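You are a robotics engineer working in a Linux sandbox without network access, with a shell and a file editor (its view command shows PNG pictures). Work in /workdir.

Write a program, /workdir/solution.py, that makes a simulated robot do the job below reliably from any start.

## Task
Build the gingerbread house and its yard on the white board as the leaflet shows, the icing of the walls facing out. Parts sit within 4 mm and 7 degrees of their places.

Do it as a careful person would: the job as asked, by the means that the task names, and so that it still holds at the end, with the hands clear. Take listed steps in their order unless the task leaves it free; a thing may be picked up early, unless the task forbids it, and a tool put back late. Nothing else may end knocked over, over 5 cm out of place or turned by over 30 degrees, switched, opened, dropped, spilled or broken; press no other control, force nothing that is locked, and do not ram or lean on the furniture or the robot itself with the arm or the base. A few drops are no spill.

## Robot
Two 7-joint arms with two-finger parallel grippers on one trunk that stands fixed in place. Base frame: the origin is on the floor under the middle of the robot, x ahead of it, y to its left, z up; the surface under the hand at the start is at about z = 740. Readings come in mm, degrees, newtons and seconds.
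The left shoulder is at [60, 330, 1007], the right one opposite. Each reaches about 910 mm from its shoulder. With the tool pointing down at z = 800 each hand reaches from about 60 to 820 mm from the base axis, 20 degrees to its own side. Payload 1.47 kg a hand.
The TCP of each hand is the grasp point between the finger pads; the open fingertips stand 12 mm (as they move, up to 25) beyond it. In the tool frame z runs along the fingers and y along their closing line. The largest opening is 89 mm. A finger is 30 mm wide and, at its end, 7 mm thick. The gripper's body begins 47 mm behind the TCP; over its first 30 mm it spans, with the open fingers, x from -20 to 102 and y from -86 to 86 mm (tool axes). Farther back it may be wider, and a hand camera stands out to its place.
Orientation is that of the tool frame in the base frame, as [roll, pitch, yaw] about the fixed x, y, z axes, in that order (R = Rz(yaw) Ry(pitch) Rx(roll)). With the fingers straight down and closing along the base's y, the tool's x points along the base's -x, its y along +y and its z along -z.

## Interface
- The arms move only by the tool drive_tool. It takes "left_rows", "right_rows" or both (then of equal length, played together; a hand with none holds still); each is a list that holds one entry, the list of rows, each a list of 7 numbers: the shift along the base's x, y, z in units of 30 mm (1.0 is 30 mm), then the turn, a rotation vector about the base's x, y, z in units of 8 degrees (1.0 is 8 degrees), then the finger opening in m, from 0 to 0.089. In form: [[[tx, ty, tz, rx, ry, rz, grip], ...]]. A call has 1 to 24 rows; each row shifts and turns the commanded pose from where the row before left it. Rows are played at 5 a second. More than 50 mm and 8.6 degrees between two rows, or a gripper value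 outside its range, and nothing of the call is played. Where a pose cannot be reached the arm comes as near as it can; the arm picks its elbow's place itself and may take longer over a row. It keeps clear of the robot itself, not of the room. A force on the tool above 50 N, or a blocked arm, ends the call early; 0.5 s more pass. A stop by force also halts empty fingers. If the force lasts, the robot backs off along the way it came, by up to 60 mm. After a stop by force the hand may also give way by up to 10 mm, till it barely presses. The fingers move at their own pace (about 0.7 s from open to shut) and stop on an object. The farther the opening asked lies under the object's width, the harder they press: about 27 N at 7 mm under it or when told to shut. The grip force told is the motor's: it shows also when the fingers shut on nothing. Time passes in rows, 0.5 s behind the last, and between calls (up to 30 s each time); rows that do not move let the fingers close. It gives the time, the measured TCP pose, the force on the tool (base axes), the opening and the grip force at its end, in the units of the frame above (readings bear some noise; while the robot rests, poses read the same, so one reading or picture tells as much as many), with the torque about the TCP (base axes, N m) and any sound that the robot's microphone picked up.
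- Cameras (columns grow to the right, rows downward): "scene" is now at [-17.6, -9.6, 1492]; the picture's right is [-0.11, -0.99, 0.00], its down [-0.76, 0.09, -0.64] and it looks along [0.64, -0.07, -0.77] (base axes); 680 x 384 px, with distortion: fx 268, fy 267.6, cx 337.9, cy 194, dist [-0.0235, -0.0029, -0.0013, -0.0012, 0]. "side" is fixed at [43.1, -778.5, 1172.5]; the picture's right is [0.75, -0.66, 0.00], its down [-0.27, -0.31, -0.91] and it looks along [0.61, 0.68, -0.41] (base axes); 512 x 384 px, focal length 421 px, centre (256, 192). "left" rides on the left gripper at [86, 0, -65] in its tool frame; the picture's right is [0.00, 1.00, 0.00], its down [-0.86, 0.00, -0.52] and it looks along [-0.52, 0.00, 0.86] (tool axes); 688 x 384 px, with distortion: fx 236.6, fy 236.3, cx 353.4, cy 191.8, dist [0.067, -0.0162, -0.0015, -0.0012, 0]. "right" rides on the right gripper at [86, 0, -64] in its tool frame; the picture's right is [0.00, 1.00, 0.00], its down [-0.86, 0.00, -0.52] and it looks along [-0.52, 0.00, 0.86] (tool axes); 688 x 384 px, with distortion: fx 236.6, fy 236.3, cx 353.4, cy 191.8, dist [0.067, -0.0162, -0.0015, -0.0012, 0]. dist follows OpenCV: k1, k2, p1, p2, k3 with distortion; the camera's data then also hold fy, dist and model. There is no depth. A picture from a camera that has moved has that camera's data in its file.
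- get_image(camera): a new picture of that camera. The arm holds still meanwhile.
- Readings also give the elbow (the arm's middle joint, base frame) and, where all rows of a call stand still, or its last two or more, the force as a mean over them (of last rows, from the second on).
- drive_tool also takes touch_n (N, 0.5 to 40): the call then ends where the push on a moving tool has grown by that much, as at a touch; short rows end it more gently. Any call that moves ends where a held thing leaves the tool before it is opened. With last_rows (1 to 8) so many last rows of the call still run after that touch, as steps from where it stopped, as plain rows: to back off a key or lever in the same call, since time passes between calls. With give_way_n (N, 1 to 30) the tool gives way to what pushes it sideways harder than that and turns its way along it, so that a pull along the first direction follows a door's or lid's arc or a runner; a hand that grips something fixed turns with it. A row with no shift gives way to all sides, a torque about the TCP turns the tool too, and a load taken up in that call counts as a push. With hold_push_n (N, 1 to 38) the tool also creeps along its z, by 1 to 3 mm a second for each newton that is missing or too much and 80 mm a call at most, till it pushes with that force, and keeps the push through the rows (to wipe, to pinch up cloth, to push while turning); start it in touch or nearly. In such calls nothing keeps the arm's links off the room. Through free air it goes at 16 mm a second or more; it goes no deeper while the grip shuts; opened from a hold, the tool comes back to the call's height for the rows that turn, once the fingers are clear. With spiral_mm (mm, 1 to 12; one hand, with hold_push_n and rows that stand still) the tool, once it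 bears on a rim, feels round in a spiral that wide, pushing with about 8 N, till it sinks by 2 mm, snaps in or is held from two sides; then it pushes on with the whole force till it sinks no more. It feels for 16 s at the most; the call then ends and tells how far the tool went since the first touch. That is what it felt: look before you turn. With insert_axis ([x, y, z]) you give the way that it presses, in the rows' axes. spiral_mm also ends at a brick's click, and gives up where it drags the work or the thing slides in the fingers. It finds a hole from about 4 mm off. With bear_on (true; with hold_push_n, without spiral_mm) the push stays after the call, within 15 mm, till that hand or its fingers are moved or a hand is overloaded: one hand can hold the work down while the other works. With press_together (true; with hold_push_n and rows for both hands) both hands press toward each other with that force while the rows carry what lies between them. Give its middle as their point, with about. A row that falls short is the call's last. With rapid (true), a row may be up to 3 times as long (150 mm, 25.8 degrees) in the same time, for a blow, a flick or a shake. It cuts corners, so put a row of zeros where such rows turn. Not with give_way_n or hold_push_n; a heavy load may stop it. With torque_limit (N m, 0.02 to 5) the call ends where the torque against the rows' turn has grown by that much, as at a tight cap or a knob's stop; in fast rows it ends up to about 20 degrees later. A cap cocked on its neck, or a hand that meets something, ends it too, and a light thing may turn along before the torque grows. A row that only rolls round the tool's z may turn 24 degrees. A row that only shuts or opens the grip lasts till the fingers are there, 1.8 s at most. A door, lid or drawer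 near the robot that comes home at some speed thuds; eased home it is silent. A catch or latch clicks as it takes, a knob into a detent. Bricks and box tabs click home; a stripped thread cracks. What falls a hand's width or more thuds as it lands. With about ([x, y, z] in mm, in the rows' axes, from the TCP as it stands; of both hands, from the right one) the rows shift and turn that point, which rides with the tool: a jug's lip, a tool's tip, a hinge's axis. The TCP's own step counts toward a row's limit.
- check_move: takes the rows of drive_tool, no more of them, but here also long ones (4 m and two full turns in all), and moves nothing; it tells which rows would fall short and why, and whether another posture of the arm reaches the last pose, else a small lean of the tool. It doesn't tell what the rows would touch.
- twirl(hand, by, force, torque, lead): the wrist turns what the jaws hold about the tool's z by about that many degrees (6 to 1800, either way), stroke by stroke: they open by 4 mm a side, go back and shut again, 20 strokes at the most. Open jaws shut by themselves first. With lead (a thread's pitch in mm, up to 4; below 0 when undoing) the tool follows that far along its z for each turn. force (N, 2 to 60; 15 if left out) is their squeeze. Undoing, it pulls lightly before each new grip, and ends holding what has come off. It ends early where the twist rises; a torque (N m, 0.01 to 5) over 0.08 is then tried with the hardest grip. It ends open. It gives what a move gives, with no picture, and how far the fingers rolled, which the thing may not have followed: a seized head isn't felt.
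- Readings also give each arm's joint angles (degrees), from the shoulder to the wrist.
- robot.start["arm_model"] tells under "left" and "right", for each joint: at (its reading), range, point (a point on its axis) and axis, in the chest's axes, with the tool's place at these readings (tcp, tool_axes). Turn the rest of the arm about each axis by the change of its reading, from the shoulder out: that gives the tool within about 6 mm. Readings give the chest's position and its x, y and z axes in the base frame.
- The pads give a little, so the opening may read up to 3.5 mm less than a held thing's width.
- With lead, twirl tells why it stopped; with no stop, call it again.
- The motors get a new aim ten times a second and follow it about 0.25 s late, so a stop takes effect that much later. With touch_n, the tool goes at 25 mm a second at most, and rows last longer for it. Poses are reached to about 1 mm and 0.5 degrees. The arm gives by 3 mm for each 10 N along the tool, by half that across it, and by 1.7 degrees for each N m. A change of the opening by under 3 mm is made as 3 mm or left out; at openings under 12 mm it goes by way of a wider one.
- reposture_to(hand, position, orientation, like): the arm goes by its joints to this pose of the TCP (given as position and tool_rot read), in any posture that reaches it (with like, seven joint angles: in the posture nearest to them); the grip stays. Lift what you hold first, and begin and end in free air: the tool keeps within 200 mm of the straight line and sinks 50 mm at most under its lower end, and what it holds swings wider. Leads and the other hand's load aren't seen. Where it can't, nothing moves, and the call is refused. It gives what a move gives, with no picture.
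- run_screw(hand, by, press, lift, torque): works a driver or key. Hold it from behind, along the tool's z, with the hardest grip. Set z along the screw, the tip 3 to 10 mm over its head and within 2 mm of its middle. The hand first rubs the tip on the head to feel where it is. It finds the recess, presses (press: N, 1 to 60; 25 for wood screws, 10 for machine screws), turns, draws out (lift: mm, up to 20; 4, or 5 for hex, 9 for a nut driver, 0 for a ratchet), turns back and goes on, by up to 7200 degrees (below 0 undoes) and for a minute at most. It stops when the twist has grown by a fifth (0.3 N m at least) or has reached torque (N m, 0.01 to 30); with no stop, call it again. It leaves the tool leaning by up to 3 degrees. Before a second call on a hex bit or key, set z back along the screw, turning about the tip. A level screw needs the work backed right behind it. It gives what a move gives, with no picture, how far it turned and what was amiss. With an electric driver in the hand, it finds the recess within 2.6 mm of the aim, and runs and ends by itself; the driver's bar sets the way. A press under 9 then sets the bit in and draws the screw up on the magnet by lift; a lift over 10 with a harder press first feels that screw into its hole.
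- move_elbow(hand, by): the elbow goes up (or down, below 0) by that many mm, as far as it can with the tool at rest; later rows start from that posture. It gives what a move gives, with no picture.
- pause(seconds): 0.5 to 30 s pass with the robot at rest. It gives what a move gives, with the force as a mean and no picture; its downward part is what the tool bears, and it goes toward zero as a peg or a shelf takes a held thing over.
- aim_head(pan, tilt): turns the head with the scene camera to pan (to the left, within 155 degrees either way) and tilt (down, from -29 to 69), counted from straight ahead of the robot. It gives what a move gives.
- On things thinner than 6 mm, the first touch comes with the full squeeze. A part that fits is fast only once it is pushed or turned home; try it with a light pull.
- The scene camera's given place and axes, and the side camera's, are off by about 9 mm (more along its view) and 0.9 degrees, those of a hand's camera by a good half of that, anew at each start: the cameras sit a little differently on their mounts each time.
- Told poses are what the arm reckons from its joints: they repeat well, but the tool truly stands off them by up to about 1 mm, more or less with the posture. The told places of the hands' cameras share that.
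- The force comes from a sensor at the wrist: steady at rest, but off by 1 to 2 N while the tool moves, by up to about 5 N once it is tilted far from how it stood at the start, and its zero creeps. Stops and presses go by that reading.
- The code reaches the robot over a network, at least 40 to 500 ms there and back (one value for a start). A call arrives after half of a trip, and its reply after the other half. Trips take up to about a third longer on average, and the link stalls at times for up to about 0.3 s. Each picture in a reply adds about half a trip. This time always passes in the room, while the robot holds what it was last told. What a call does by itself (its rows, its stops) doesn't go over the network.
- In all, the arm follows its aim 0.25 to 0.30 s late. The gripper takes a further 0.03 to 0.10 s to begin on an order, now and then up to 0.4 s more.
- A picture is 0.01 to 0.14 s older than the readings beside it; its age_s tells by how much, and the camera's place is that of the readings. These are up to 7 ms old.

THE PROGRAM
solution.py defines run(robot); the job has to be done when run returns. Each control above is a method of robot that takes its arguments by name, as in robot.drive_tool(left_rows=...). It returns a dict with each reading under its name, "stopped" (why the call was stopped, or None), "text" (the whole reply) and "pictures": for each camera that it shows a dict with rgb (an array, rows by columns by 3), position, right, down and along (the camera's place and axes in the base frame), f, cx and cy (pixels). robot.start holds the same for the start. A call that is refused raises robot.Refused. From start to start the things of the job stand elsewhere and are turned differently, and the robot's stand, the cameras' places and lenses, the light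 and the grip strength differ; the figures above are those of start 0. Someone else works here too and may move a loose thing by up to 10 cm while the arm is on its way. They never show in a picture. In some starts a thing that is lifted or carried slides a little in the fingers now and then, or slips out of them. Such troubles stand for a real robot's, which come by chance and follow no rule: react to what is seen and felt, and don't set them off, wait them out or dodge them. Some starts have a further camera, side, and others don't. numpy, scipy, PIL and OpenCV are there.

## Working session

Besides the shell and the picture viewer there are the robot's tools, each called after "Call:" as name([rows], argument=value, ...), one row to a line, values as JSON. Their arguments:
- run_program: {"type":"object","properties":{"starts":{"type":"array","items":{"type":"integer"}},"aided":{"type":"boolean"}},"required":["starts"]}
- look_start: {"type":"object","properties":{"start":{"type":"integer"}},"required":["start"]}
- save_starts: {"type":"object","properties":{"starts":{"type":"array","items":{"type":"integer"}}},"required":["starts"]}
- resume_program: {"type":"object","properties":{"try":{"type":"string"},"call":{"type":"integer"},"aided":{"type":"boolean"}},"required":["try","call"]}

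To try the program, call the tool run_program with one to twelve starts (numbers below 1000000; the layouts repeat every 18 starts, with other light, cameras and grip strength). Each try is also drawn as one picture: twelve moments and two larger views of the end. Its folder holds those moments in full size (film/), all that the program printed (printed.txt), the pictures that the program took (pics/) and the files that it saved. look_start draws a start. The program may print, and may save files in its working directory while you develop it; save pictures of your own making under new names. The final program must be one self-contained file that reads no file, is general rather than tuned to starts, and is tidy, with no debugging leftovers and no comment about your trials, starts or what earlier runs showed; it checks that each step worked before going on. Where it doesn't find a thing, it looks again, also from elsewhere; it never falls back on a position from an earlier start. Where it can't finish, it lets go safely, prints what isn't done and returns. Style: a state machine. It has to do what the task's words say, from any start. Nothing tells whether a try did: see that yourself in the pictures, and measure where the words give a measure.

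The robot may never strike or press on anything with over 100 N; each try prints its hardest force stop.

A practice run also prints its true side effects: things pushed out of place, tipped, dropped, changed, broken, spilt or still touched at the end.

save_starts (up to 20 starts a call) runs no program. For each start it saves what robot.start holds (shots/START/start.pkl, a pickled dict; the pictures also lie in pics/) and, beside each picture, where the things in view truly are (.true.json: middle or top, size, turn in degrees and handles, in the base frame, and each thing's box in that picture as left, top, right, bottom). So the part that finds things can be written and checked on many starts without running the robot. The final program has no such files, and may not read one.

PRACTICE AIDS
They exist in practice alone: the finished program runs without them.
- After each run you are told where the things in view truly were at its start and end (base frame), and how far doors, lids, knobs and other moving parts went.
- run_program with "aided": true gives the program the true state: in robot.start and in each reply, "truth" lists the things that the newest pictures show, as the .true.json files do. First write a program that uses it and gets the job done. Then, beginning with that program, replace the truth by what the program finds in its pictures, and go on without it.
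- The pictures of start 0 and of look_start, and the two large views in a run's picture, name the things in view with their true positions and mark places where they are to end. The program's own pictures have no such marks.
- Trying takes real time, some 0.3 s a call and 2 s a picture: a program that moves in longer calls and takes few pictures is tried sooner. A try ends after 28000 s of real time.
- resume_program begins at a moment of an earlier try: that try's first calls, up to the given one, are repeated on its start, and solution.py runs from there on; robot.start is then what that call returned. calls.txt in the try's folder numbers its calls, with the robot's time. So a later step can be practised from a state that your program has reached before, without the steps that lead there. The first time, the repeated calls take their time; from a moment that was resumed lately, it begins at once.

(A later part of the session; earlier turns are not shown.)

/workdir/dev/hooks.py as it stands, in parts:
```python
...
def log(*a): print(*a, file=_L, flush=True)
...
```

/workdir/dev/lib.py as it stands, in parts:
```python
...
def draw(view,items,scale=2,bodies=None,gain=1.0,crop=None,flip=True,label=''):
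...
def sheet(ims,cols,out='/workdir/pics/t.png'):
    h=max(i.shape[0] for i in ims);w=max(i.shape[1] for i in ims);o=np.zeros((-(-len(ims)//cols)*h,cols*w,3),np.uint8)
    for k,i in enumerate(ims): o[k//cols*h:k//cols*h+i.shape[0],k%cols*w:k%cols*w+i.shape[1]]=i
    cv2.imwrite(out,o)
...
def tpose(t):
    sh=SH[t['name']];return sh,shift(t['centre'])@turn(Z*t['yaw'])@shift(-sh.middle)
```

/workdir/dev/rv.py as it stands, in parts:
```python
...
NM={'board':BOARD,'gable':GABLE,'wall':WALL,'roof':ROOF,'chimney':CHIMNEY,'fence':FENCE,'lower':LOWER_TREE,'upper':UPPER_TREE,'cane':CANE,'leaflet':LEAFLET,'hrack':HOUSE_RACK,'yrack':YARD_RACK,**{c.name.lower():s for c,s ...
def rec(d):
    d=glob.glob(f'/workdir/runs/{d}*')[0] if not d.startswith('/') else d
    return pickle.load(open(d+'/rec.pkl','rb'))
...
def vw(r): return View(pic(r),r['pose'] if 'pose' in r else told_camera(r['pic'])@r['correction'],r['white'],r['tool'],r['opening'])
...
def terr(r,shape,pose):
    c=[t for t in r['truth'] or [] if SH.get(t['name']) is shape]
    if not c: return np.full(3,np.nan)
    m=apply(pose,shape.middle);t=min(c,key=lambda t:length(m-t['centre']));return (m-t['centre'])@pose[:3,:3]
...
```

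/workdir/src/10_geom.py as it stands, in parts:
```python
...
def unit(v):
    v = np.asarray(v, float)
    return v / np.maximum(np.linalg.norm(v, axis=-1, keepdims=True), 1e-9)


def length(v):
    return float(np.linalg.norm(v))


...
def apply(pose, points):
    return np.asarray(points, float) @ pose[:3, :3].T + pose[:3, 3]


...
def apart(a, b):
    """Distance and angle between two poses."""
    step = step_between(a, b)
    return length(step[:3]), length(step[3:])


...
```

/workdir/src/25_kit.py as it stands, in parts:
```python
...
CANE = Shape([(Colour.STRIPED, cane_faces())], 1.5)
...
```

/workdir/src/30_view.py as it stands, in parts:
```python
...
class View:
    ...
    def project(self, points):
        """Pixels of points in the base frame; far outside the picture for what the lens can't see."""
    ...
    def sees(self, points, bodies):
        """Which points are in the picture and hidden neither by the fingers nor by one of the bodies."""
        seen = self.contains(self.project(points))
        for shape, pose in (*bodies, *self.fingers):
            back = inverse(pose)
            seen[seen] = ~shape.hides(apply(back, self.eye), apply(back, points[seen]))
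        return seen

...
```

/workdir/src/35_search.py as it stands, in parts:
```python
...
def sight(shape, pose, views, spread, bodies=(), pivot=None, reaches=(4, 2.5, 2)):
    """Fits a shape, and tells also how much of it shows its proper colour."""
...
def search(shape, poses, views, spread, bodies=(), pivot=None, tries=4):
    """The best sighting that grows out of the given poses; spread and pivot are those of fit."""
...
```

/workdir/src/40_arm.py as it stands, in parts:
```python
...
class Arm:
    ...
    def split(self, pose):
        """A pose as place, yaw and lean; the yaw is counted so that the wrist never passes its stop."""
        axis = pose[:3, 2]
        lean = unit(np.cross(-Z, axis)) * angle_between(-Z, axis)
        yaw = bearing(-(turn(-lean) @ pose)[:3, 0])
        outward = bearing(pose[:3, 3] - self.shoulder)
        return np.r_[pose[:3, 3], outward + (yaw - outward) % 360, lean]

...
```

View /workdir/runs/015_start5/film.png

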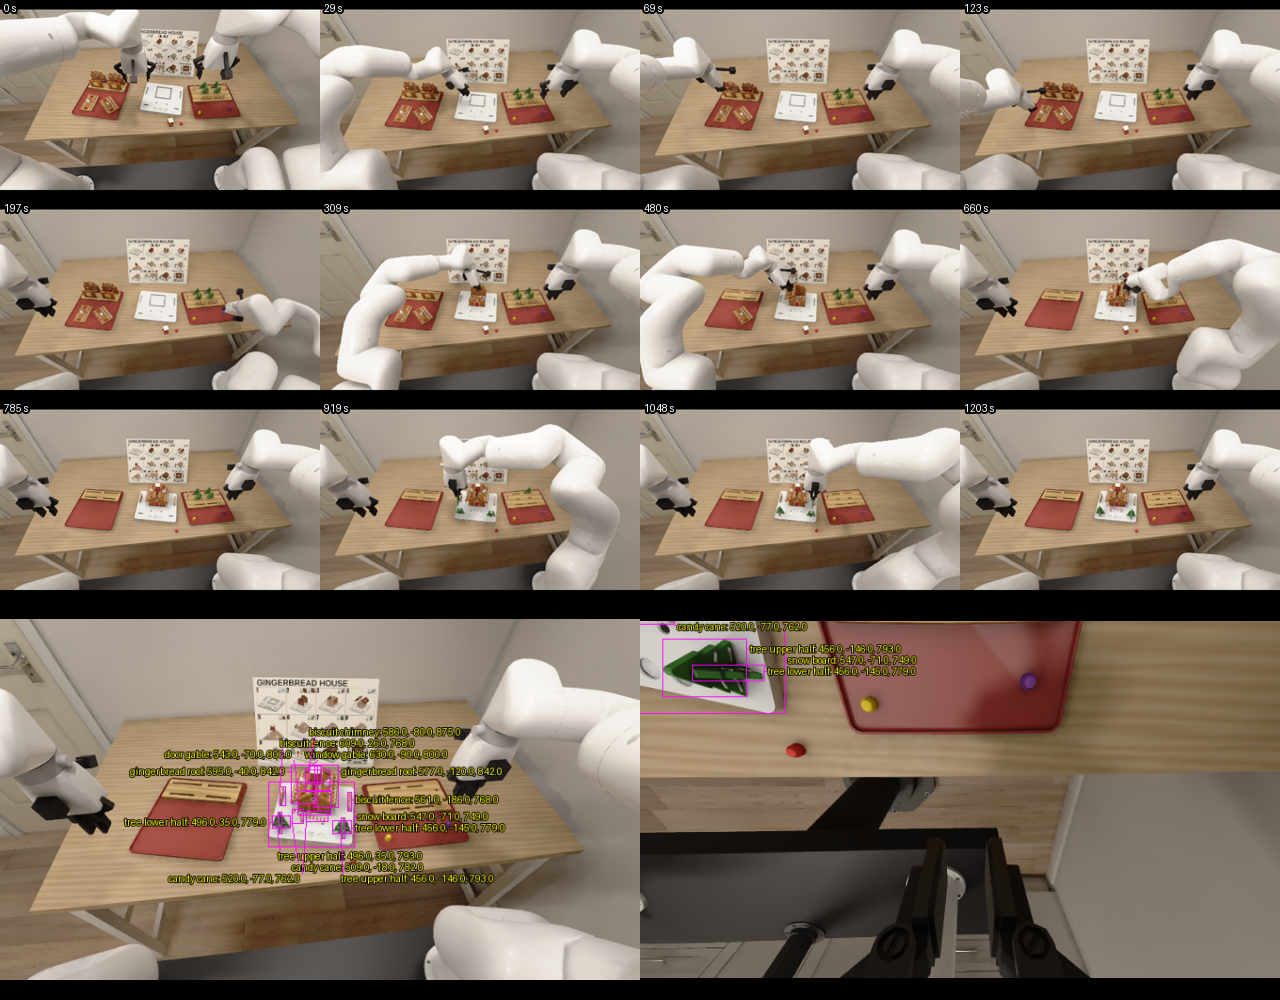

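```bash
cd /workdir; for s in 5 10; do echo == $s; grep -v "fit board\|search\|sight\|fit rack" runs/015_start$s/log.txt | cut -c1-160 | sed -n '/PLAN left candy/,$p' | head -60; done; cd dev; cat > t25.py <<'E'
from rv import *
R=rec(sys.argv[1]);ims=[]
for i in map(int,sys.argv[2:]):
    r=R[i];v=vw(r);it=[(NM[n],p) for n,p in r['fits'] if n in NM and n!='board'][-1:]
    a=draw(v,it,3,gain=1.2,crop=(300,420),label=str(i));ims.append(a)
sheet(ims,min(len(ims),5))
E
python t25.py 015_start2 160 168 169 170 171 172 173 174 175 176
```

```text
== 5
1064s #560 PLAN left candy cane
    right cost 2.8 w7.8 to left candy cane grasp [14.4  0.  71.8] [-0.2  0.  -1. ] cam [ 1.   0.  -0.2] cpu 3.3
1064s #560 APPROACH 
    meas cane v[168] s0.77 c0.22 n65 err[ 1.2  0.2 -1. ] tilt 0/2 | +0.02 [ 2.2 -0.1 -2.3  0.1 -2.4 -0.3] 
      reg left candy cane a rack [ 597.2 -276.8  781. ] [0.0, 0.0, 1.0]
1071s #562 GRASP 
      grip 0.0 -> 8.1 27.7 N F [-0.7 -0.5 -0.1]
    learn cane v[169] s0.80 c0.00 n76 [-1.5 -0.1  0.7 -0.   0.   0. ] err[-0.3  0.3 -0.4] tilt 0/2
1078s #567 CARRY 
    meas cane v[170] s0.67 c0.04 n104 err[ 0.9  0.3 -1. ] tilt 0/2 | -0.01 [-0.6 -0.  -9.9 -0.  -6.3  0. ] 
    meas cane v[171] s0.71 c0.43 n104 err[ 0.4  0.2 -0.1] tilt 0/3 | +0.04 [-19.5  -0.  -26.7  -0.   13.    0. ] 
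1084s #570 AIM 
      NO ROUTE right [509.8 -16.2 884.8 257.1  -9.7   2.2   0. ] [509.5 -15.  839.  257.1  -9.3   2.1   0. ]
    meas cane v[172] s0.73 c0.47 n104 err[0.3 0.8 0.2] tilt 0/2 | -0.07 [-11.2   0.  -19.3   0.   24.9   0. ] 
1089s #572 INSERT 
      push 3.5 [ 0.6 -0.1  0.6  0.1 -0.1 -0.1] op 8.1 touch
1095s #576 RELEASE 
      grip 19.8 -> 20.0 0.1 N F [-0.3 -0.6 -0.4]
1099s #578 CHECK 
    meas cane v[173] s0.64 c0.73 n71 err[-1.5  0.2 -0.1] tilt 0/4 | +0.07 [ 6.3 -0.6  2.  -0.8 12.  -2.4] 
1099s #579 PLAN right candy cane
    right cost 3.6 w7.8 to right candy cane grasp [14.4  0.  71.8] [-0.2  0.  -1. ] cam [ 1.   0.  -0.2] cpu 1.4
1099s #579 APPROACH 
    meas cane v[174] s0.77 c0.22 n66 err[ 1.4  0.3 -1. ] tilt 0/2 | -0.07 [ 3.1  0.2  3.1  0.  12.8 -0.2] 
      reg right candy cane a rack [ 597.4 -492.7  781. ] [0.0, -0.0, 1.0]
1106s #581 GRASP 
      grip 0.0 -> 8.1 27.7 N F [-0.5 -0.8  0.4]
    learn cane v[175] s0.78 c0.01 n76 [-1.4 -0.1  0.7 -0.   0.1  0. ] err[0.3 0.4 0. ] tilt 0/2
1115s #587 CARRY 
    meas cane v[176] s0.65 c0.00 n104 err[ 1.3 -0.2 -1.1] tilt 0/2 | -0.05 [ 1.1  0.  -1.8  0.  16.7  0. ] 
    meas cane v[177] s0.70 c0.48 n104 err[ 2.4 -0.6  0.3] tilt 0/3 | +0.02 [ -9.6   0.  -19.7   0.   17.    0. ] 
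1120s #590 AIM 
      NO ROUTE right [ 488.  -106.8  884.5   77.    10.    -2.4    0. ] [ 489.2 -106.2  839.9   77.2    9.8   -2.2    0. ]
    meas cane v[178] s0.73 c0.46 n104 err[ 2.6 -0.7 -1.1] tilt 0/2 | -0.01 [-20.7  -0.  -26.3  -0.   17.    0. ] 
1125s #592 INSERT 
      push 3.5 [ 0.1 -0.9  9.9 -0.1  0.1 -0.1] op 8.1 touch
      push 7 [ 0.4  0.3  9.8 -0.   0.1 -0.1] op 8.1 touch
1132s #597 AIM 
    meas cane v[179] s0.73 c0.46 n104 err[ 2.4 -0.1 -1. ] tilt 0/3 | +0.09 [-22.5  -0.  -35.9  -0.   20.5   0. ] TAKEN err[ -6.1  -0.1 -41.3] tilt 21/3
1133s #599 AIM 
    meas cane v[180] s0.71 c0.73 n62 err[ -5.4  -0.1 -41.1] tilt 0/18 | -0.05 [-1.7 -0.   1.7 -0.   8.  -0. ] 
1137s #601 INSERT 
      push 3.5 [ 0.3 -0.2 -7.1 -0.2 -0.1 -0.2] op 8.1 
1143s #603 RELEASE 
      grip 19.8 -> 20.0 0.1 N F [-0.1 -1.  -0.1]
1146s #605 CHECK 
    meas cane v[181] s0.27 c0.10 n69 err[ 32.8 -23.4  19.7] tilt 1/90 | +0.66 [-0.3 10.1 15.   0.2 -6.6 -5.5] TAKEN err[ 37.5 -10.   31.1] tilt 7/90
      reg right candy cane None [ 499.6 -105.7  797. ] [0.11, 0.01, 0.99]
1146s #606 SEEK right candy cane
      reg right candy cane None [509.4 -17.  781. ] [0.0, -0.0, 1.0]
      reg right candy cane None [520.8 -78.1 761.7] [-0.0, -1.0, 0.0]
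1183s #621 PLAN right candy cane
1183s #621 FINISH 
END 1203s calls 623 pics 189 cpu 250
== 10
1398s #791 PLAN left candy cane
    right cost 3.0 w7.8 to left candy cane grasp [14.4  0.  71.8] [-0.2  0.  -1. ] cam [ 1.   0.  -0.2] cpu 4.8
1398s #791 APPROACH 
    meas cane v[217] s0.70 c0.26 n67 err[ 2.4  0.2 -1. ] tilt 0/2 | +0.08 [-3.5 -0.1 -6.1  0.4 -2.3  1.5] TAKEN err[-1.4  0.2 -7.1] tilt 2/2
      reg left candy cane None [ 594.9 -226.8  774.9] [0.04, 0.01, 1.0]
1406s #793 SEEK left candy cane
      reg left candy cane a rack [ 597.5 -227.2  781.3] [0.0, -0.0, 1.0]
      reg left candy cane a rack [ 597.3 -226.9  780.4] [-0.0, 0.01, 1.0]
1443s #808 PLAN left candy cane
    right cost 3.0 w7.8 to left candy cane grasp [14.4  0.  71.8] [-0.2  0.  -1. ] cam [ 1.   0.  -0.2] cpu 4.2
1443s #808 APPROACH 
    meas cane v[225] s0.65 c0.27 n65 err[ 3.2 -0.1 -1.7] tilt 0/2 | +0.08 [-2.9 -0.3 -2.8 -1.2  1.5 -0.5] TAKEN err[ 0.5 -0.5 -4.5] tilt 2/2
      reg left candy cane None [ 596.3 -227.5  777.5] [-0.03, -0.01, 1.0]
1456s #810 SEEK left candy cane
      reg left candy cane a rack [ 598.  -226.7  780.4] [0.0, 0.01, 1.0]
      reg left candy cane a rack [ 597.5 -227.   780.7] [-0.0, 0.01, 1.0]
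1493s #825 PLAN left candy cane
    right cost 3.0 w7.8 to left candy cane grasp [14.4  0.  71.8] [-0.2  0.  -1. ] cam [ 1.   0.  -0.2] cpu 4.2
1493s #825 APPROACH 
    meas cane v[233] s0.69 c0.29 n66 err[ 3.   0.  -1.4] tilt 0/2 | +0.04 [-1.9 -0.2 -3.1 -1.2  1.  -0. ] 
      reg left candy cane a rack [ 599.  -227.   780.6] [-0.0, 0.0, 1.0]
1505s #827 GRASP 
      grip 0.0 -> 8.1 28.4 N F [-0.4 -0.1  0.1]
    learn cane v[234] s0.73 c0.00 n76 [-1.1 -0.  -0.2 -0.   0.1 -0. ] err[ 2.   0.1 -1.5] tilt 0/2
1514s #833 CARRY 
    meas cane v[235] s0.67 c0.11 n105 err[ 2.9 -0.2 -1.5] tilt 0/2 | -0.01 [-14.5   0.  -18.8   0.   19.    0. ] 
    meas cane v[236] s0.66 c0.41 n105 err[ 2.6 -0.1 -0.7] tilt 0/2 | +0.11 [-15.5   0.  -22.1   0.   15.   -0. ] TAKEN err[ -6.4  -0.1 -25.4] tilt 15/2
1520s #836 AIM 
    meas cane v[237] s0.69 c0.66 n79 err[ -5.9  -0.4 -25.7] tilt 0/13 | -0.13 [ -6.8   0.  -16.3   0.   11.4  -0. ] 
1522s #838 INSERT 
      push 3.5 [-0.3 -0.6 -5.   0.1  0.  -0.2] op 8.1 
1527s #840 RELEASE 
      grip 19.8 -> 20.1 0.0 N F [-0.5  0.   0.5]
1531s #842 CHECK 
    meas cane v[238] s0.31 c0.16 n76 err[31.7 21.8 19.2] tilt 2/90 | +0.45 [ -1.3 -10.8   4.7   1.6   1.6   6.7] TAKEN err[31.   8.8 25.2] tilt 2/90
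      reg left candy cane None [489.8  -3.2 786.6] [-0.03, 0.03, 1.0]
1531s #843 SEEK left candy cane
      reg left candy cane None [495.6 -37.1 749.3] [-0.97, -0.08, 0.22]
      reg left candy cane None [496.2 -33.9 743.2] [-0.78, -0.13, 0.61]
1592s #866 PLAN left candy cane
1592s #866 FINISH 
END 1609s calls 868 pics 248 cpu 332
```

View /workdir/pics/t.png

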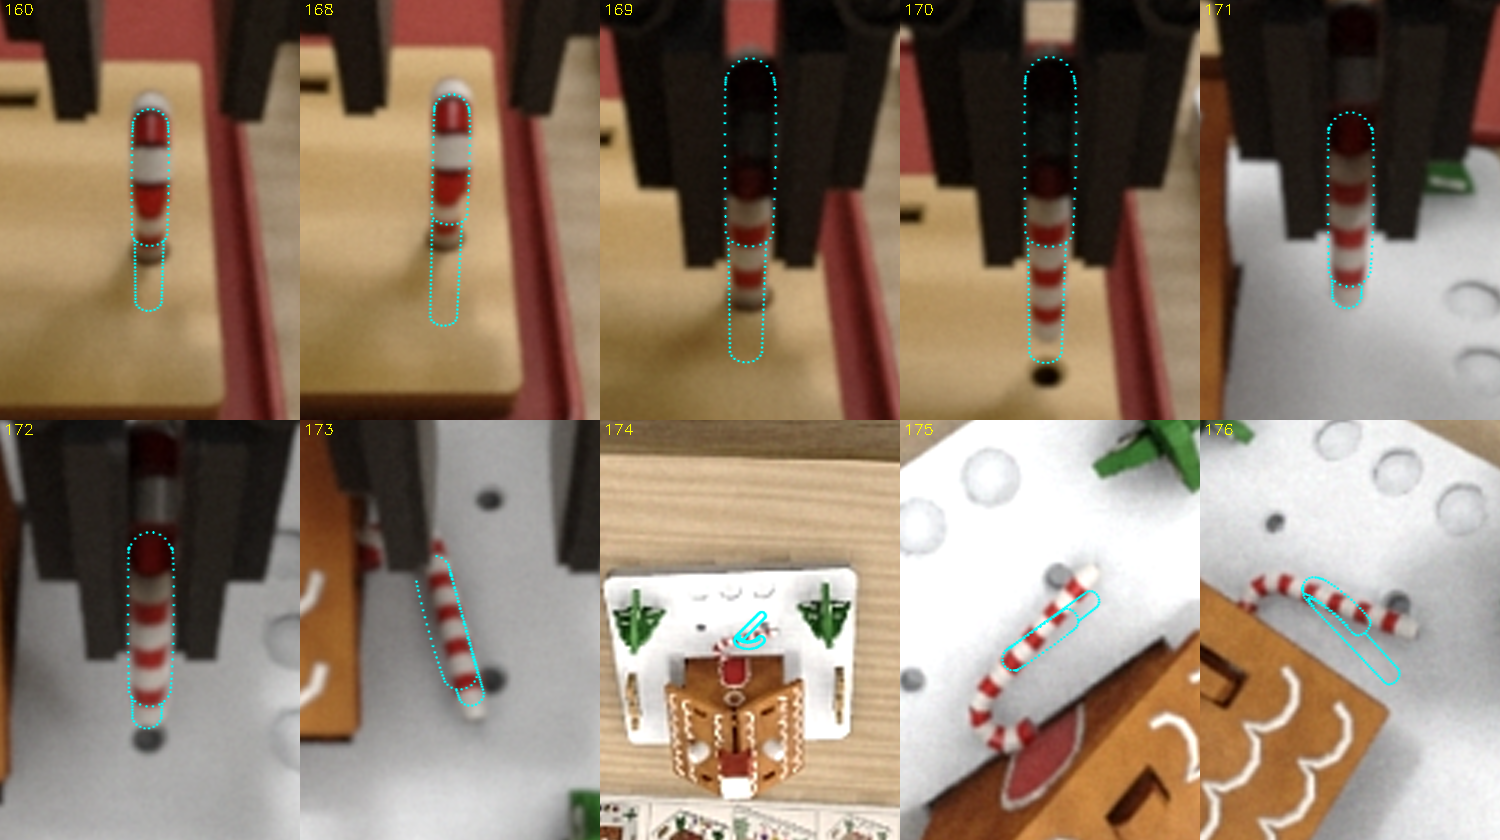

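```bash
cd /workdir/dev; cat > t26.py <<'E'
from rv import *
# orthorectified views of a cane in its own plane
def ortho(v,P,s=8,x=(-14,36),z=(-6,80)):
    xs,zs=np.meshgrid(np.arange(*x,1/s),np.arange(z[1],z[0],-1/s))
    uv=v.project(apply(P,np.dstack([xs,0*xs,zs]))).astype(np.float32)
    im=np.clip(cv2.remap(v.rgb,uv,None,cv2.INTER_CUBIC)[:,:,::-1]*1.15,0,255).astype(np.uint8)
    for a in range(0,80,10): im[int((z[1]-a)*s),::4]=(255,255,0)
    for a in range(-10,36,10): im[::4,int((a-x[0])*s)]=(255,255,0)
    return im
if __name__=='__main__':
  ims=[];C=[]
  for run in('015_start2','015_start5','015_start10'):
    R=rec(run)
    for i,r in enumerate(R):
        if r['tool'] is None or r['state'] in('carry','aim','grasp'): continue
        v=vw(r)
        for t in r['truth'] or []:
            if t['name']!='candy cane': continue
            d=np.array(t['centre'])-v.eye
            if t['tilt']<5:
                P=tpose(t)[1];k=abs(unit(d)@P[:3,1])
                if v.sees(apply(P,CANE.middle)[None],[]).all(): C.append((length(d)/max(k,.01)**1.5,run,i,t,v,P))
  C.sort(key=lambda c:c[0]);print(C[0][3])
  for c in C[:8]: print(c[:3],c[3]['tilt']);ims.append(ortho(c[4],c[5],6))
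  sheet(ims,4)
E
python t26.py
```

```text
{'name': 'candy cane', 'centre': [646.0, -177.0, 782.0], 'size': [30.0, 8.0, 72.0], 'yaw': 0.0, 'tilt': 2, 'foot_top_z': [745.0, 818.0]}
(np.float64(320.72754400063985), '015_start2', 141) 2
(np.float64(332.7276255565147), '015_start5', 141) 2
(np.float64(344.5374105828348), '015_start5', 162) 2
(np.float64(349.2287207038157), '015_start5', 154) 2
(np.float64(352.1347351551376), '015_start10', 157) 2
(np.float64(352.2162214358805), '015_start2', 121) 2
(np.float64(357.00297065149294), '015_start2', 154) 2
(np.float64(360.5922657999825), '015_start10', 203) 2
```

View /workdir/pics/t.png

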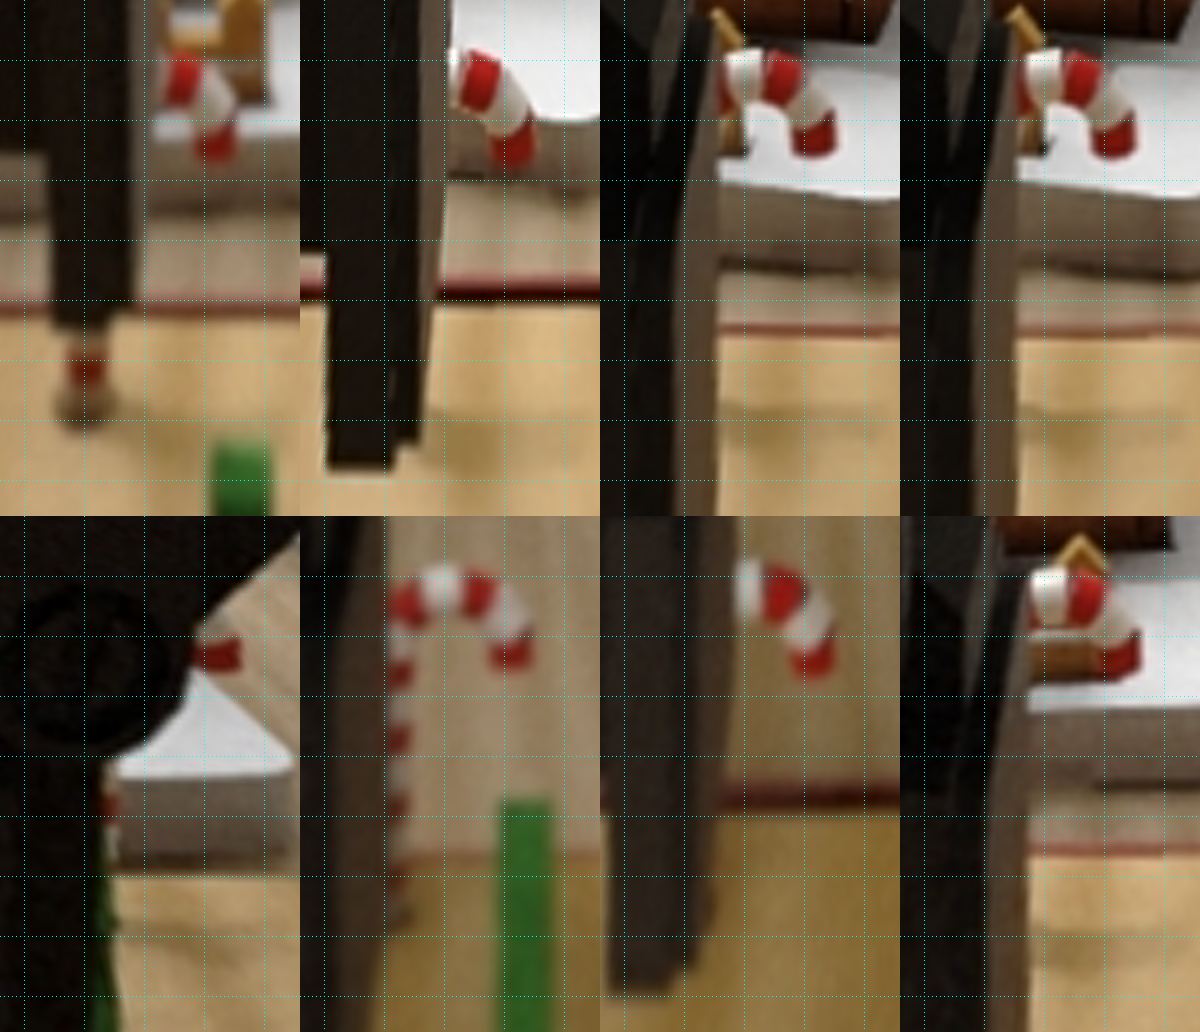

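```bash
cd /workdir/dev; cat > t27.py <<'E'
from t26 import *
ims=[]
for run,ids in(('015_start2',range(175,181)),('015_start5',range(183,189))):
    R=rec(run);P=[p for r in R for n,p in r['fits'] if n=='cane' and abs(p[2,2])<.1]
    r=R[-1];V=[vw(R[i]) for i in ids]
    P=max((sight(CANE,p,V,(2,2,.1,.1,.1,2),[b for b in [(NM[n],q) for n,q in r['bodies'] if n!='cane']]) for p in P),key=merit);print(P[1:],terr(r,CANE,P.pose))
    for v in V: ims.append(ortho(v,P.pose,5))
sheet(ims,6)
E
python t27.py
```

```text
(0.6391454345492709, 0.9391994370092259, 809.4141311765276) [ 2.81 -3.24  0.18]
(0.6351458127279126, 0.9120266136249022, 875.4658143087869) [ 1.1   1.24 -0.57]
```

View /workdir/pics/t.png

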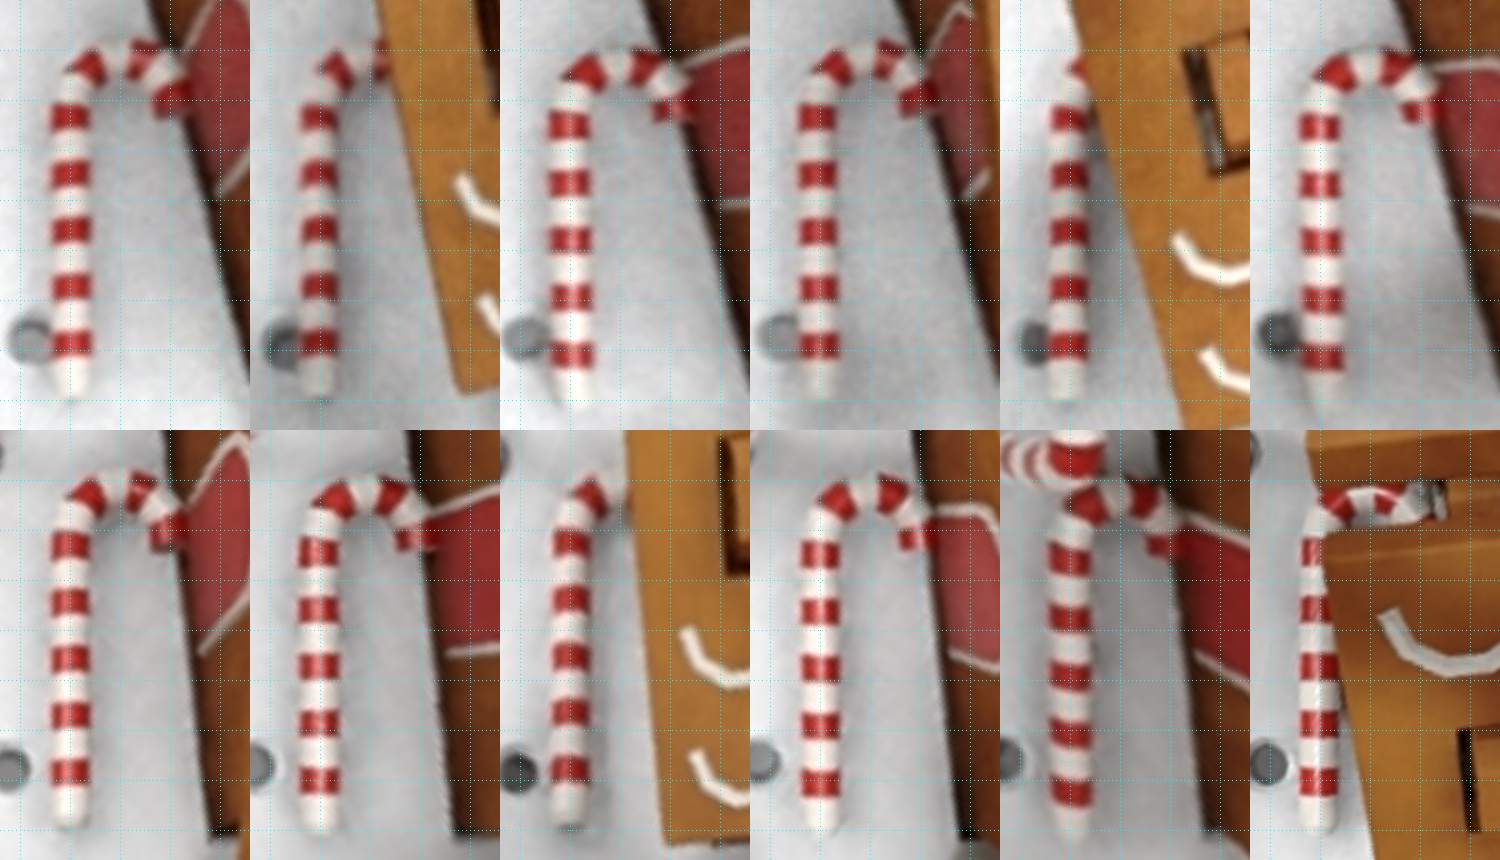

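```bash
cd /workdir; cat > lg <<'E'
#!/bin/bash
# lg RUN [from-regex] [lines]  : compact log
grep -v "fit board\|search\|sight\|fit rack" /workdir/runs/$1/log.txt | cut -c1-${W:-160} | sed -n "/${2:-.}/,\$p" | head -${3:-9999}
E
cat > sm <<'E'
#!/usr/bin/env python
# one line per transfer
import sys,re,glob
for d in sorted(sum((glob.glob(f'/workdir/runs/{a}*') for a in sys.argv[1:]),[])):
    print('==',d.split('/')[-1]);line='';st=''
    for l in open(d+'/log.txt'):
        m=re.match(r'(\d+)s #(\d+) (\w+) ?(.*)',l)
        if m:
            st=m[3]
            if st=='PLAN': print(line);line=f"#{m[2]} {m[4].strip()}:"
            elif st in('APPROACH','GRASP','RELEASE','CHECK'): pass
            else: line+=' '+{'CARRY':'c','AIM':'a','INSERT':'i'}.get(st,st)
        elif ' cost ' in l: line+=' '+l.split()[0][0].upper()+l.split()[2]+('' if line.split(':')[0].split(' ',1)[1] in l else '>'+l.split(' to ')[1].split(' grasp')[0])
        elif 'push' in l: v=re.search(r'\[(.*?)\]',l)[1].split();line+=f"({float(v[2]):.0f}{'' if 'touch' in l else '!'})"
        elif 'TAKEN' in l: e=re.findall(r'err\[(.*?)\]',l);line+=' T'+st[:2].lower()+(str([round(max(abs(float(x)) for x in q.split())) for q in e]).replace(', ','>') if e else '')
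        elif 'left the tool' in l: line+=' SLIP'
        elif 'STOP' in l: line+=' stop'
        elif 'SOUND' in l: line+=' '+l.split()[-1]
        elif 'move failed' in l: line+=' mf'
        elif 'NO ROUTE' in l: line+=' nr'
        elif l.startswith('END') or 'Error' in l: line+=' '+l.strip()
    print(line)
E
chmod +x sm; ./sm 015
```

```text
== 015_start10
 ORIENT CALIBRATE SURVEY
#88 door gable: L1.3 c a i(1)
#111 window gable: L1.3 c a i(1)
#134 left wall: L1.3 c a i(1)
#159 right wall: L1.3 c a i(1)
#185 left roof: L5.4 c a i(12)(6) a Tai[1>8] i(13)(13) a i(8)(5) a Tai[2>7] i(7)(5) a Tai[2>8] i(12)(6) a Tai[1>8] i(12)(10) a i(9)(5) a i(7)(5) a Tai[1>8] i(13)(6) a Tai[2>8] i(7)(5) a Tai[1>8] i(7)(5) a Tai[1>7] i(6)(5) GIVE_UP c Tca[1>9] Tca[0>7] a Tai[1>7] i(0)
#291 left roof: L5.7 c a i(14)(14) a i(14)(12) a Tai[2>9] i(12)(11) a i(12)(10) a i(11)(8) a i(10)(8) a Tai[3>7] i(12)(11) a i(12)(11) a i(11)(10) a i(11)(9) a Tai[2>7] i(12)(7) a Tai[2>6] i(12)(8) GIVE_UP c Tca[2>4] a i(4)(4) Tch[0>0]
#400 left roof: L5.9 c a i(13)(11) a i(12)(10) a i(11)(7) a i(9)(7) a i(14)(12) a i(12)(12) a i(11)(7) a i(8)(6) a i(12)(7) a i(14)(7) a i(9)(7) a i(9)(7) GIVE_UP c Tca[2>7] a Tai[2>7] i(2)
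#508 left roof: L6.1 c a i(-0)
#527 right roof: R6.1 c SLIP thud mf SEEK
#557 right roof: R4.8 mf c a i(-1)
#581 chimney: R2.4 c a i(1)
#599 left fence: R2.8 c a i(9)(1)
#620 right fence: R2.7 c a i(2)(2) Tch[2>8] SEEK
#657 left lower tree half: R1.4 c a i(2)(2)
#677 right lower tree half: R1.5 c a i(1)
#697 left upper tree half: R3.7 c a i(1) Tch[1>17] SEEK
#734 right upper tree half: R3.7 Tap[1>5] SEEK
#753 right upper tree half: R3.7 Tap[1>9] SEEK
#770 right upper tree half: R3.7 c a i(0)
#791 left candy cane: R3.0 Tap[2>7] SEEK
#808 left candy cane: R3.0 Tap[3>4] SEEK
#825 left candy cane: R3.0 c Tca[3>25] a i(-5!) Tch[32>31] SEEK
#866 left candy cane: FINISH END 1609s calls 868 pics 248 cpu 332
== 015_start2
 ORIENT CALIBRATE SURVEY
#88 door gable: L1.5 c a i(1)
#110 window gable: L1.6 c Tca[4>1] a i(0)
#135 left wall: L1.2 c a i(1)
#160 right wall: L1.7 c a i(4)(4)
#186 left roof: L5.4 stop mf SEEK
#207 left roof: L5.6 c a i(1)
#226 right roof: L7.3 c a i(13)(10) a Tai[1>2] i(-0)
#253 chimney: R1.9 c a i(2)(-1!) mf
#277 left fence: R2.7 c a i(3)(3)
#296 right fence: R2.8 c a i(1)
#321 left lower tree half: R1.4 c a i(1) Tch[1>14] SEEK
#357 right lower tree half: R1.5 c a i(1)
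#379 left upper tree half: R3.9 c Tca[2>15] a i(12)(11) a i(11)(11) a i(11)(11) a i(11)(11) a i(12)(12) a i(10)(10) a i(11)(11) a i(39)(39)(39) a i(12)(12) a i(10)(10) a i(27)(27)(27) a i(12)(12) GIVE_UP c a i(-7!)
#532 left upper tree half: R4.0 c a i(2)(2) Tch[1>14] SEEK
#572 right upper tree half: R3.7 c a i(2)(2)
#603 left candy cane: R2.9 Tap[2>7] SEEK
#620 left candy cane: R2.9 Tap[4>8] c Tca[6>20] a i(-5!) Tch[29>30] SEEK
#653 left candy cane: FINISH END 1257s calls 655 pics 181 cpu 243
== 015_start5
 ORIENT CALIBRATE SURVEY mf
#89 door gable: L1.4 c a i(1)
#114 window gable: L1.9 c a Tai[10>1] a Tai[2>0] a i(2)(2)
#140 left wall: L1.3 c a i(1) Tch[1>11] SEEK
#180 right wall: L2.0 c a i(1)
#204 left roof: L5.4 c a i(12)(10) a i(9)(5) a Tai[2>7] i(6)(5) a Tai[1>8] i(7)(6) a Tai[1>9] i(12)(12) a i(12)(11) a i(9)(5) a Tai[2>8] i(7)(5) a Tai[0>9] i(11)(6) a Tai[2>8] i(7)(5) a Tai[2>8] i(7)(5) a Tai[1>8] i(7)(5) GIVE_UP c Tca[0>7] a i(1)
#315 left roof: L5.8 c a i(0)
#335 right roof: R6.8 c a i(0)
#359 chimney: L1.8 c a i(1)
#382 left fence: R2.8 c a i(0)
#405 right fence: R2.7 c a i(2)(1) Tch[2>16] SEEK
#440 left lower tree half: R1.4 c a i(1)
#460 right lower tree half: R1.4 c a i(1)
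#481 left upper tree half: R3.7 c a i(1) Tch[1>7] SEEK
#517 right upper tree half: R3.7 Tap[0>9] SEEK
#536 right upper tree half: R3.7 c a i(0)
#560 left candy cane: R2.8 c a nr i(1)
#579 right candy cane: R3.6 c a nr i(10)(10) a Tai[2>41] a i(-7!) Tch[33>38] SEEK
#621 right candy cane: FINISH END 1203s calls 623 pics 189 cpu 250
```

```bash
cd /workdir; grep -h TAKEN runs/015_start{2,5}/log.txt | grep -v cane | cut -c1-170; ./lg 015_start5 "PLAN left roof" 22
```

```text
    meas gable v[48] s0.58 c0.96 n103 err[ 0.5 -0.2  3.5] tilt 0/1 | +0.13 [ 0.1  0.  -4.5 -0.  -0.4 -0. ] TAKEN err[ 0.5 -0.2 -0.6] tilt 0/1
    meas roof v[82] s0.41 c0.69 n267 err[0.3 1.2 0.2] tilt 35/30 | +0.07 [ 0.4  0.2  2.5  3.3 -8.  -0. ] TAKEN err[0.8 1.4 1.6] tilt 27/30
    meas lower v[107] s0.59 c0.97 n125 err[ 1.3 -0.2 -1. ] tilt 0/0 | +0.10 [  9.6  -0.4 -14.   -0.6  14.2  -0.4] TAKEN err[ 14.   -0.5 -11.9] tilt 14/0
    meas upper v[123] s0.72 c0.78 n120 err[-2.3  0.3  0.1] tilt 1/0 | +0.09 [ -0.7  -0.  -14.8   0.   18.1  -0. ] TAKEN err[  1.8   0.3 -14.9] tilt 19/0
    meas upper v[146] s0.56 c0.96 n123 err[ 1.  -0.8 -1. ] tilt 1/0 | +0.08 [-11.2   0.5 -14.7  -0.5  -6.7  -1.5] TAKEN err[-12.   -0.8 -14.4] tilt 7/0
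    meas gable v[49] s0.54 c0.84 n115 err[0.4 0.1 9.9] tilt 0/0 | +0.08 [  0.1  -0.  -11.5  -0.   -6.9   0. ] TAKEN err[ 0.8  0.1 -1.3] tilt 7/0
    meas gable v[50] s0.51 c0.74 n124 err[ 0.5 -0.4 -1.5] tilt 0/7 | +0.12 [-0.4  0.   1.2  0.   6.3 -0. ] TAKEN err[ 0.1 -0.4 -0.2] tilt 6/7
    meas wall v[58] s0.77 c1.00 n83 err[-0.  0. -1.] tilt 0/0 | +0.07 [10.6 -1.9 -4.1 -3.3  4.9 -0.7] TAKEN err[11.  -1.6 -4.3] tilt 6/0
    meas roof v[78] s0.34 c0.68 n359 err[-0.9 -0.6  2.1] tilt 35/35 | +0.10 [ 3.3  0.  -7.6  0.  -0.1  0. ] TAKEN err[ 3.  -0.5 -7.2] tilt 35/35
    meas roof v[79] s0.32 c0.69 n359 err[-0.7 -0.4  1. ] tilt 36/35 | +0.11 [ 4.   0.  -7.8 -0.   0.5 -0. ] TAKEN err[ 4.1 -0.3 -8. ] tilt 36/35
    meas roof v[80] s0.27 c0.70 n358 err[-0.7  0.6 -0.2] tilt 35/36 | +0.15 [ 6.6  0.  -8.3  0.  -1.7  0. ] TAKEN err[ 5.6  0.6 -8.7] tilt 34/36
    meas roof v[83] s0.38 c0.69 n359 err[-0.7  0.2  1.5] tilt 35/35 | +0.10 [ 4.6  0.  -7.9 -0.   1.6 -0. ] TAKEN err[ 4.5  0.3 -7.8] tilt 37/35
    meas roof v[84] s0.29 c0.69 n358 err[-0.   0.3  0.3] tilt 35/35 | +0.10 [ 5.4  0.  -8.6 -0.   0.2 -0. ] TAKEN err[ 5.5  0.3 -8.8] tilt 36/35
    meas roof v[85] s0.34 c0.69 n359 err[-1.8 -0.2  1. ] tilt 36/35 | +0.10 [ 3.1  0.  -7.7  0.  -0.5  0. ] TAKEN err[ 1.9 -0.1 -8.2] tilt 35/35
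    meas roof v[86] s0.33 c0.67 n358 err[-0.5  0.2  2.1] tilt 35/35 | +0.11 [ 3.9  0.  -8.3  0.  -0.4  0. ] TAKEN err[ 3.5  0.1 -7.7] tilt 35/35
    meas roof v[87] s0.41 c0.70 n359 err[-1.1 -0.2  1.1] tilt 35/35 | +0.08 [ 5.2  0.  -7.7 -0.   0.1 -0. ] TAKEN err[ 4.4 -0.2 -8.2] tilt 36/35
    meas roof v[88] s0.29 c0.70 n358 err[-0.4 -0.1  0.3] tilt 35/35 | +0.08 [ 5.8  0.  -6.3  0.  -7.1  0. ] TAKEN err[ 4.7 -0.1 -6.8] tilt 28/35
    meas fence v[121] s0.61 c0.66 n137 err[ 0.7  0.9 -1.8] tilt 0/0 | +0.17 [ 14.3  -1.  -14.1   0.5   6.5   0. ] TAKEN err[ 16.3  -0.1 -14.2] tilt 6/0
    meas upper v[146] s0.66 c0.96 n121 err[ 0.2 -0.4 -0.9] tilt 0/0 | +0.07 [-5.1  1.4 -6.5  0.7 -1.4 -2. ] TAKEN err[-4.8  0.2 -7.3] tilt 2/0
    meas upper v[154] s0.74 c0.98 n99 err[ 0.4 -0.2 -0. ] tilt 0/0 | +0.08 [-5.3 -0.  -8.5  0.3  0.7 -0.5] TAKEN err[-4.8 -0.1 -8.6] tilt 1/0
444s #204 PLAN left roof
    left cost 5.4 w17 to left roof grasp [-3.1  0.  33. ] [ 0.  0. -1.] cam [-1.  0.  0.] cpu 0.4
444s #204 APPROACH 
    meas roof v[72] s0.79 c0.76 n365 err[-0.1  0.1 -0. ] tilt 0/0 | +0.00 [ 0.1 -0.2 -0.  -0.   0.   0. ] 
      reg left roof None [539.2 381.1 758. ] [-0.0, -0.0, 1.0]
450s #206 GRASP 
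      grip 12.0 -> 16.5 11.3 N F [-0.8 -0.2 -0.4]
    learn roof v[73] s0.73 c0.66 n350 [-0.2 -0.1  0.3  0.   0.4 -0.1] err[-0.2 -0.4  0.1] tilt 0/0
457s #211 CARRY 
    meas roof v[74] s0.74 c0.71 n350 err[ 0.4  0.5 -0.1] tilt 0/0 | +0.00 [ 0.  0. -0. -0.  0. -0.] 
    meas roof v[75] s0.70 c0.76 n350 err[-0.6 -0.4 -1.3] tilt 36/35 | -0.00 [ 0.3  0.  -0.4 -0.   0.1 -0. ] 
466s #215 AIM 
    meas roof v[76] s0.71 c0.76 n350 err[-0.4 -0.1 -0.8] tilt 35/35 | -0.00 [ 0.3  0.  -0.4 -0.   0.  -0. ] 
469s #217 INSERT 
      push 3.5 [-0.6 -0.1 11.9  0.1 -0.1  0.1] op 16.5 touch
      push 7 [-0.9 -0.6  9.7  0.1 -0.2  0. ] op 16.5 touch
478s #224 AIM 
    meas roof v[77] s0.70 c0.77 n349 err[-0.2 -0.4 -1.2] tilt 35/35 | -0.00 [-0.   0.   0.7 -0.  -0.  -0. ] 
478s #226 INSERT 
      push 3.5 [-0.2  0.4  9.2 -0.4 -0.2  0.1] op 16.5 touch
      push 7 [-0.  -1.5  5.  -0.7 -0.2  0.2] op 16.8 touch
489s #233 AIM 
```

```bash
cd /workdir/dev; cat > t28.py <<'E'
from rv import *
ims=[]
for a in sys.argv[1:]:
    run,i=a.split(':');r=rec(run)[int(i)];v=vw(r);n,p=[(n,p) for n,p in r['fits'] if n in NM and n!='board'][-1]
    q=min([q for m,q in r['bodies'] if m==n],key=lambda q:apart(p,q)[0])
    ims+=[draw(v,[(NM[n],q)],3,gain=1.3,crop=(190,560),label=str(i)+' was'),draw(v,[(NM[n],p)],3,gain=1.3,crop=(190,560),label='taken')]
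sheet(ims,8)
E
python t28.py 015_start2:107 015_start2:123 015_start2:146 015_start5:58 015_start5:121 015_start5:146 015_start5:154 015_start5:49; cp ../pics/t.png ../pics/t2.png; python rv.py 015_start5 76 77 78 80
```

```text
(no output)
```

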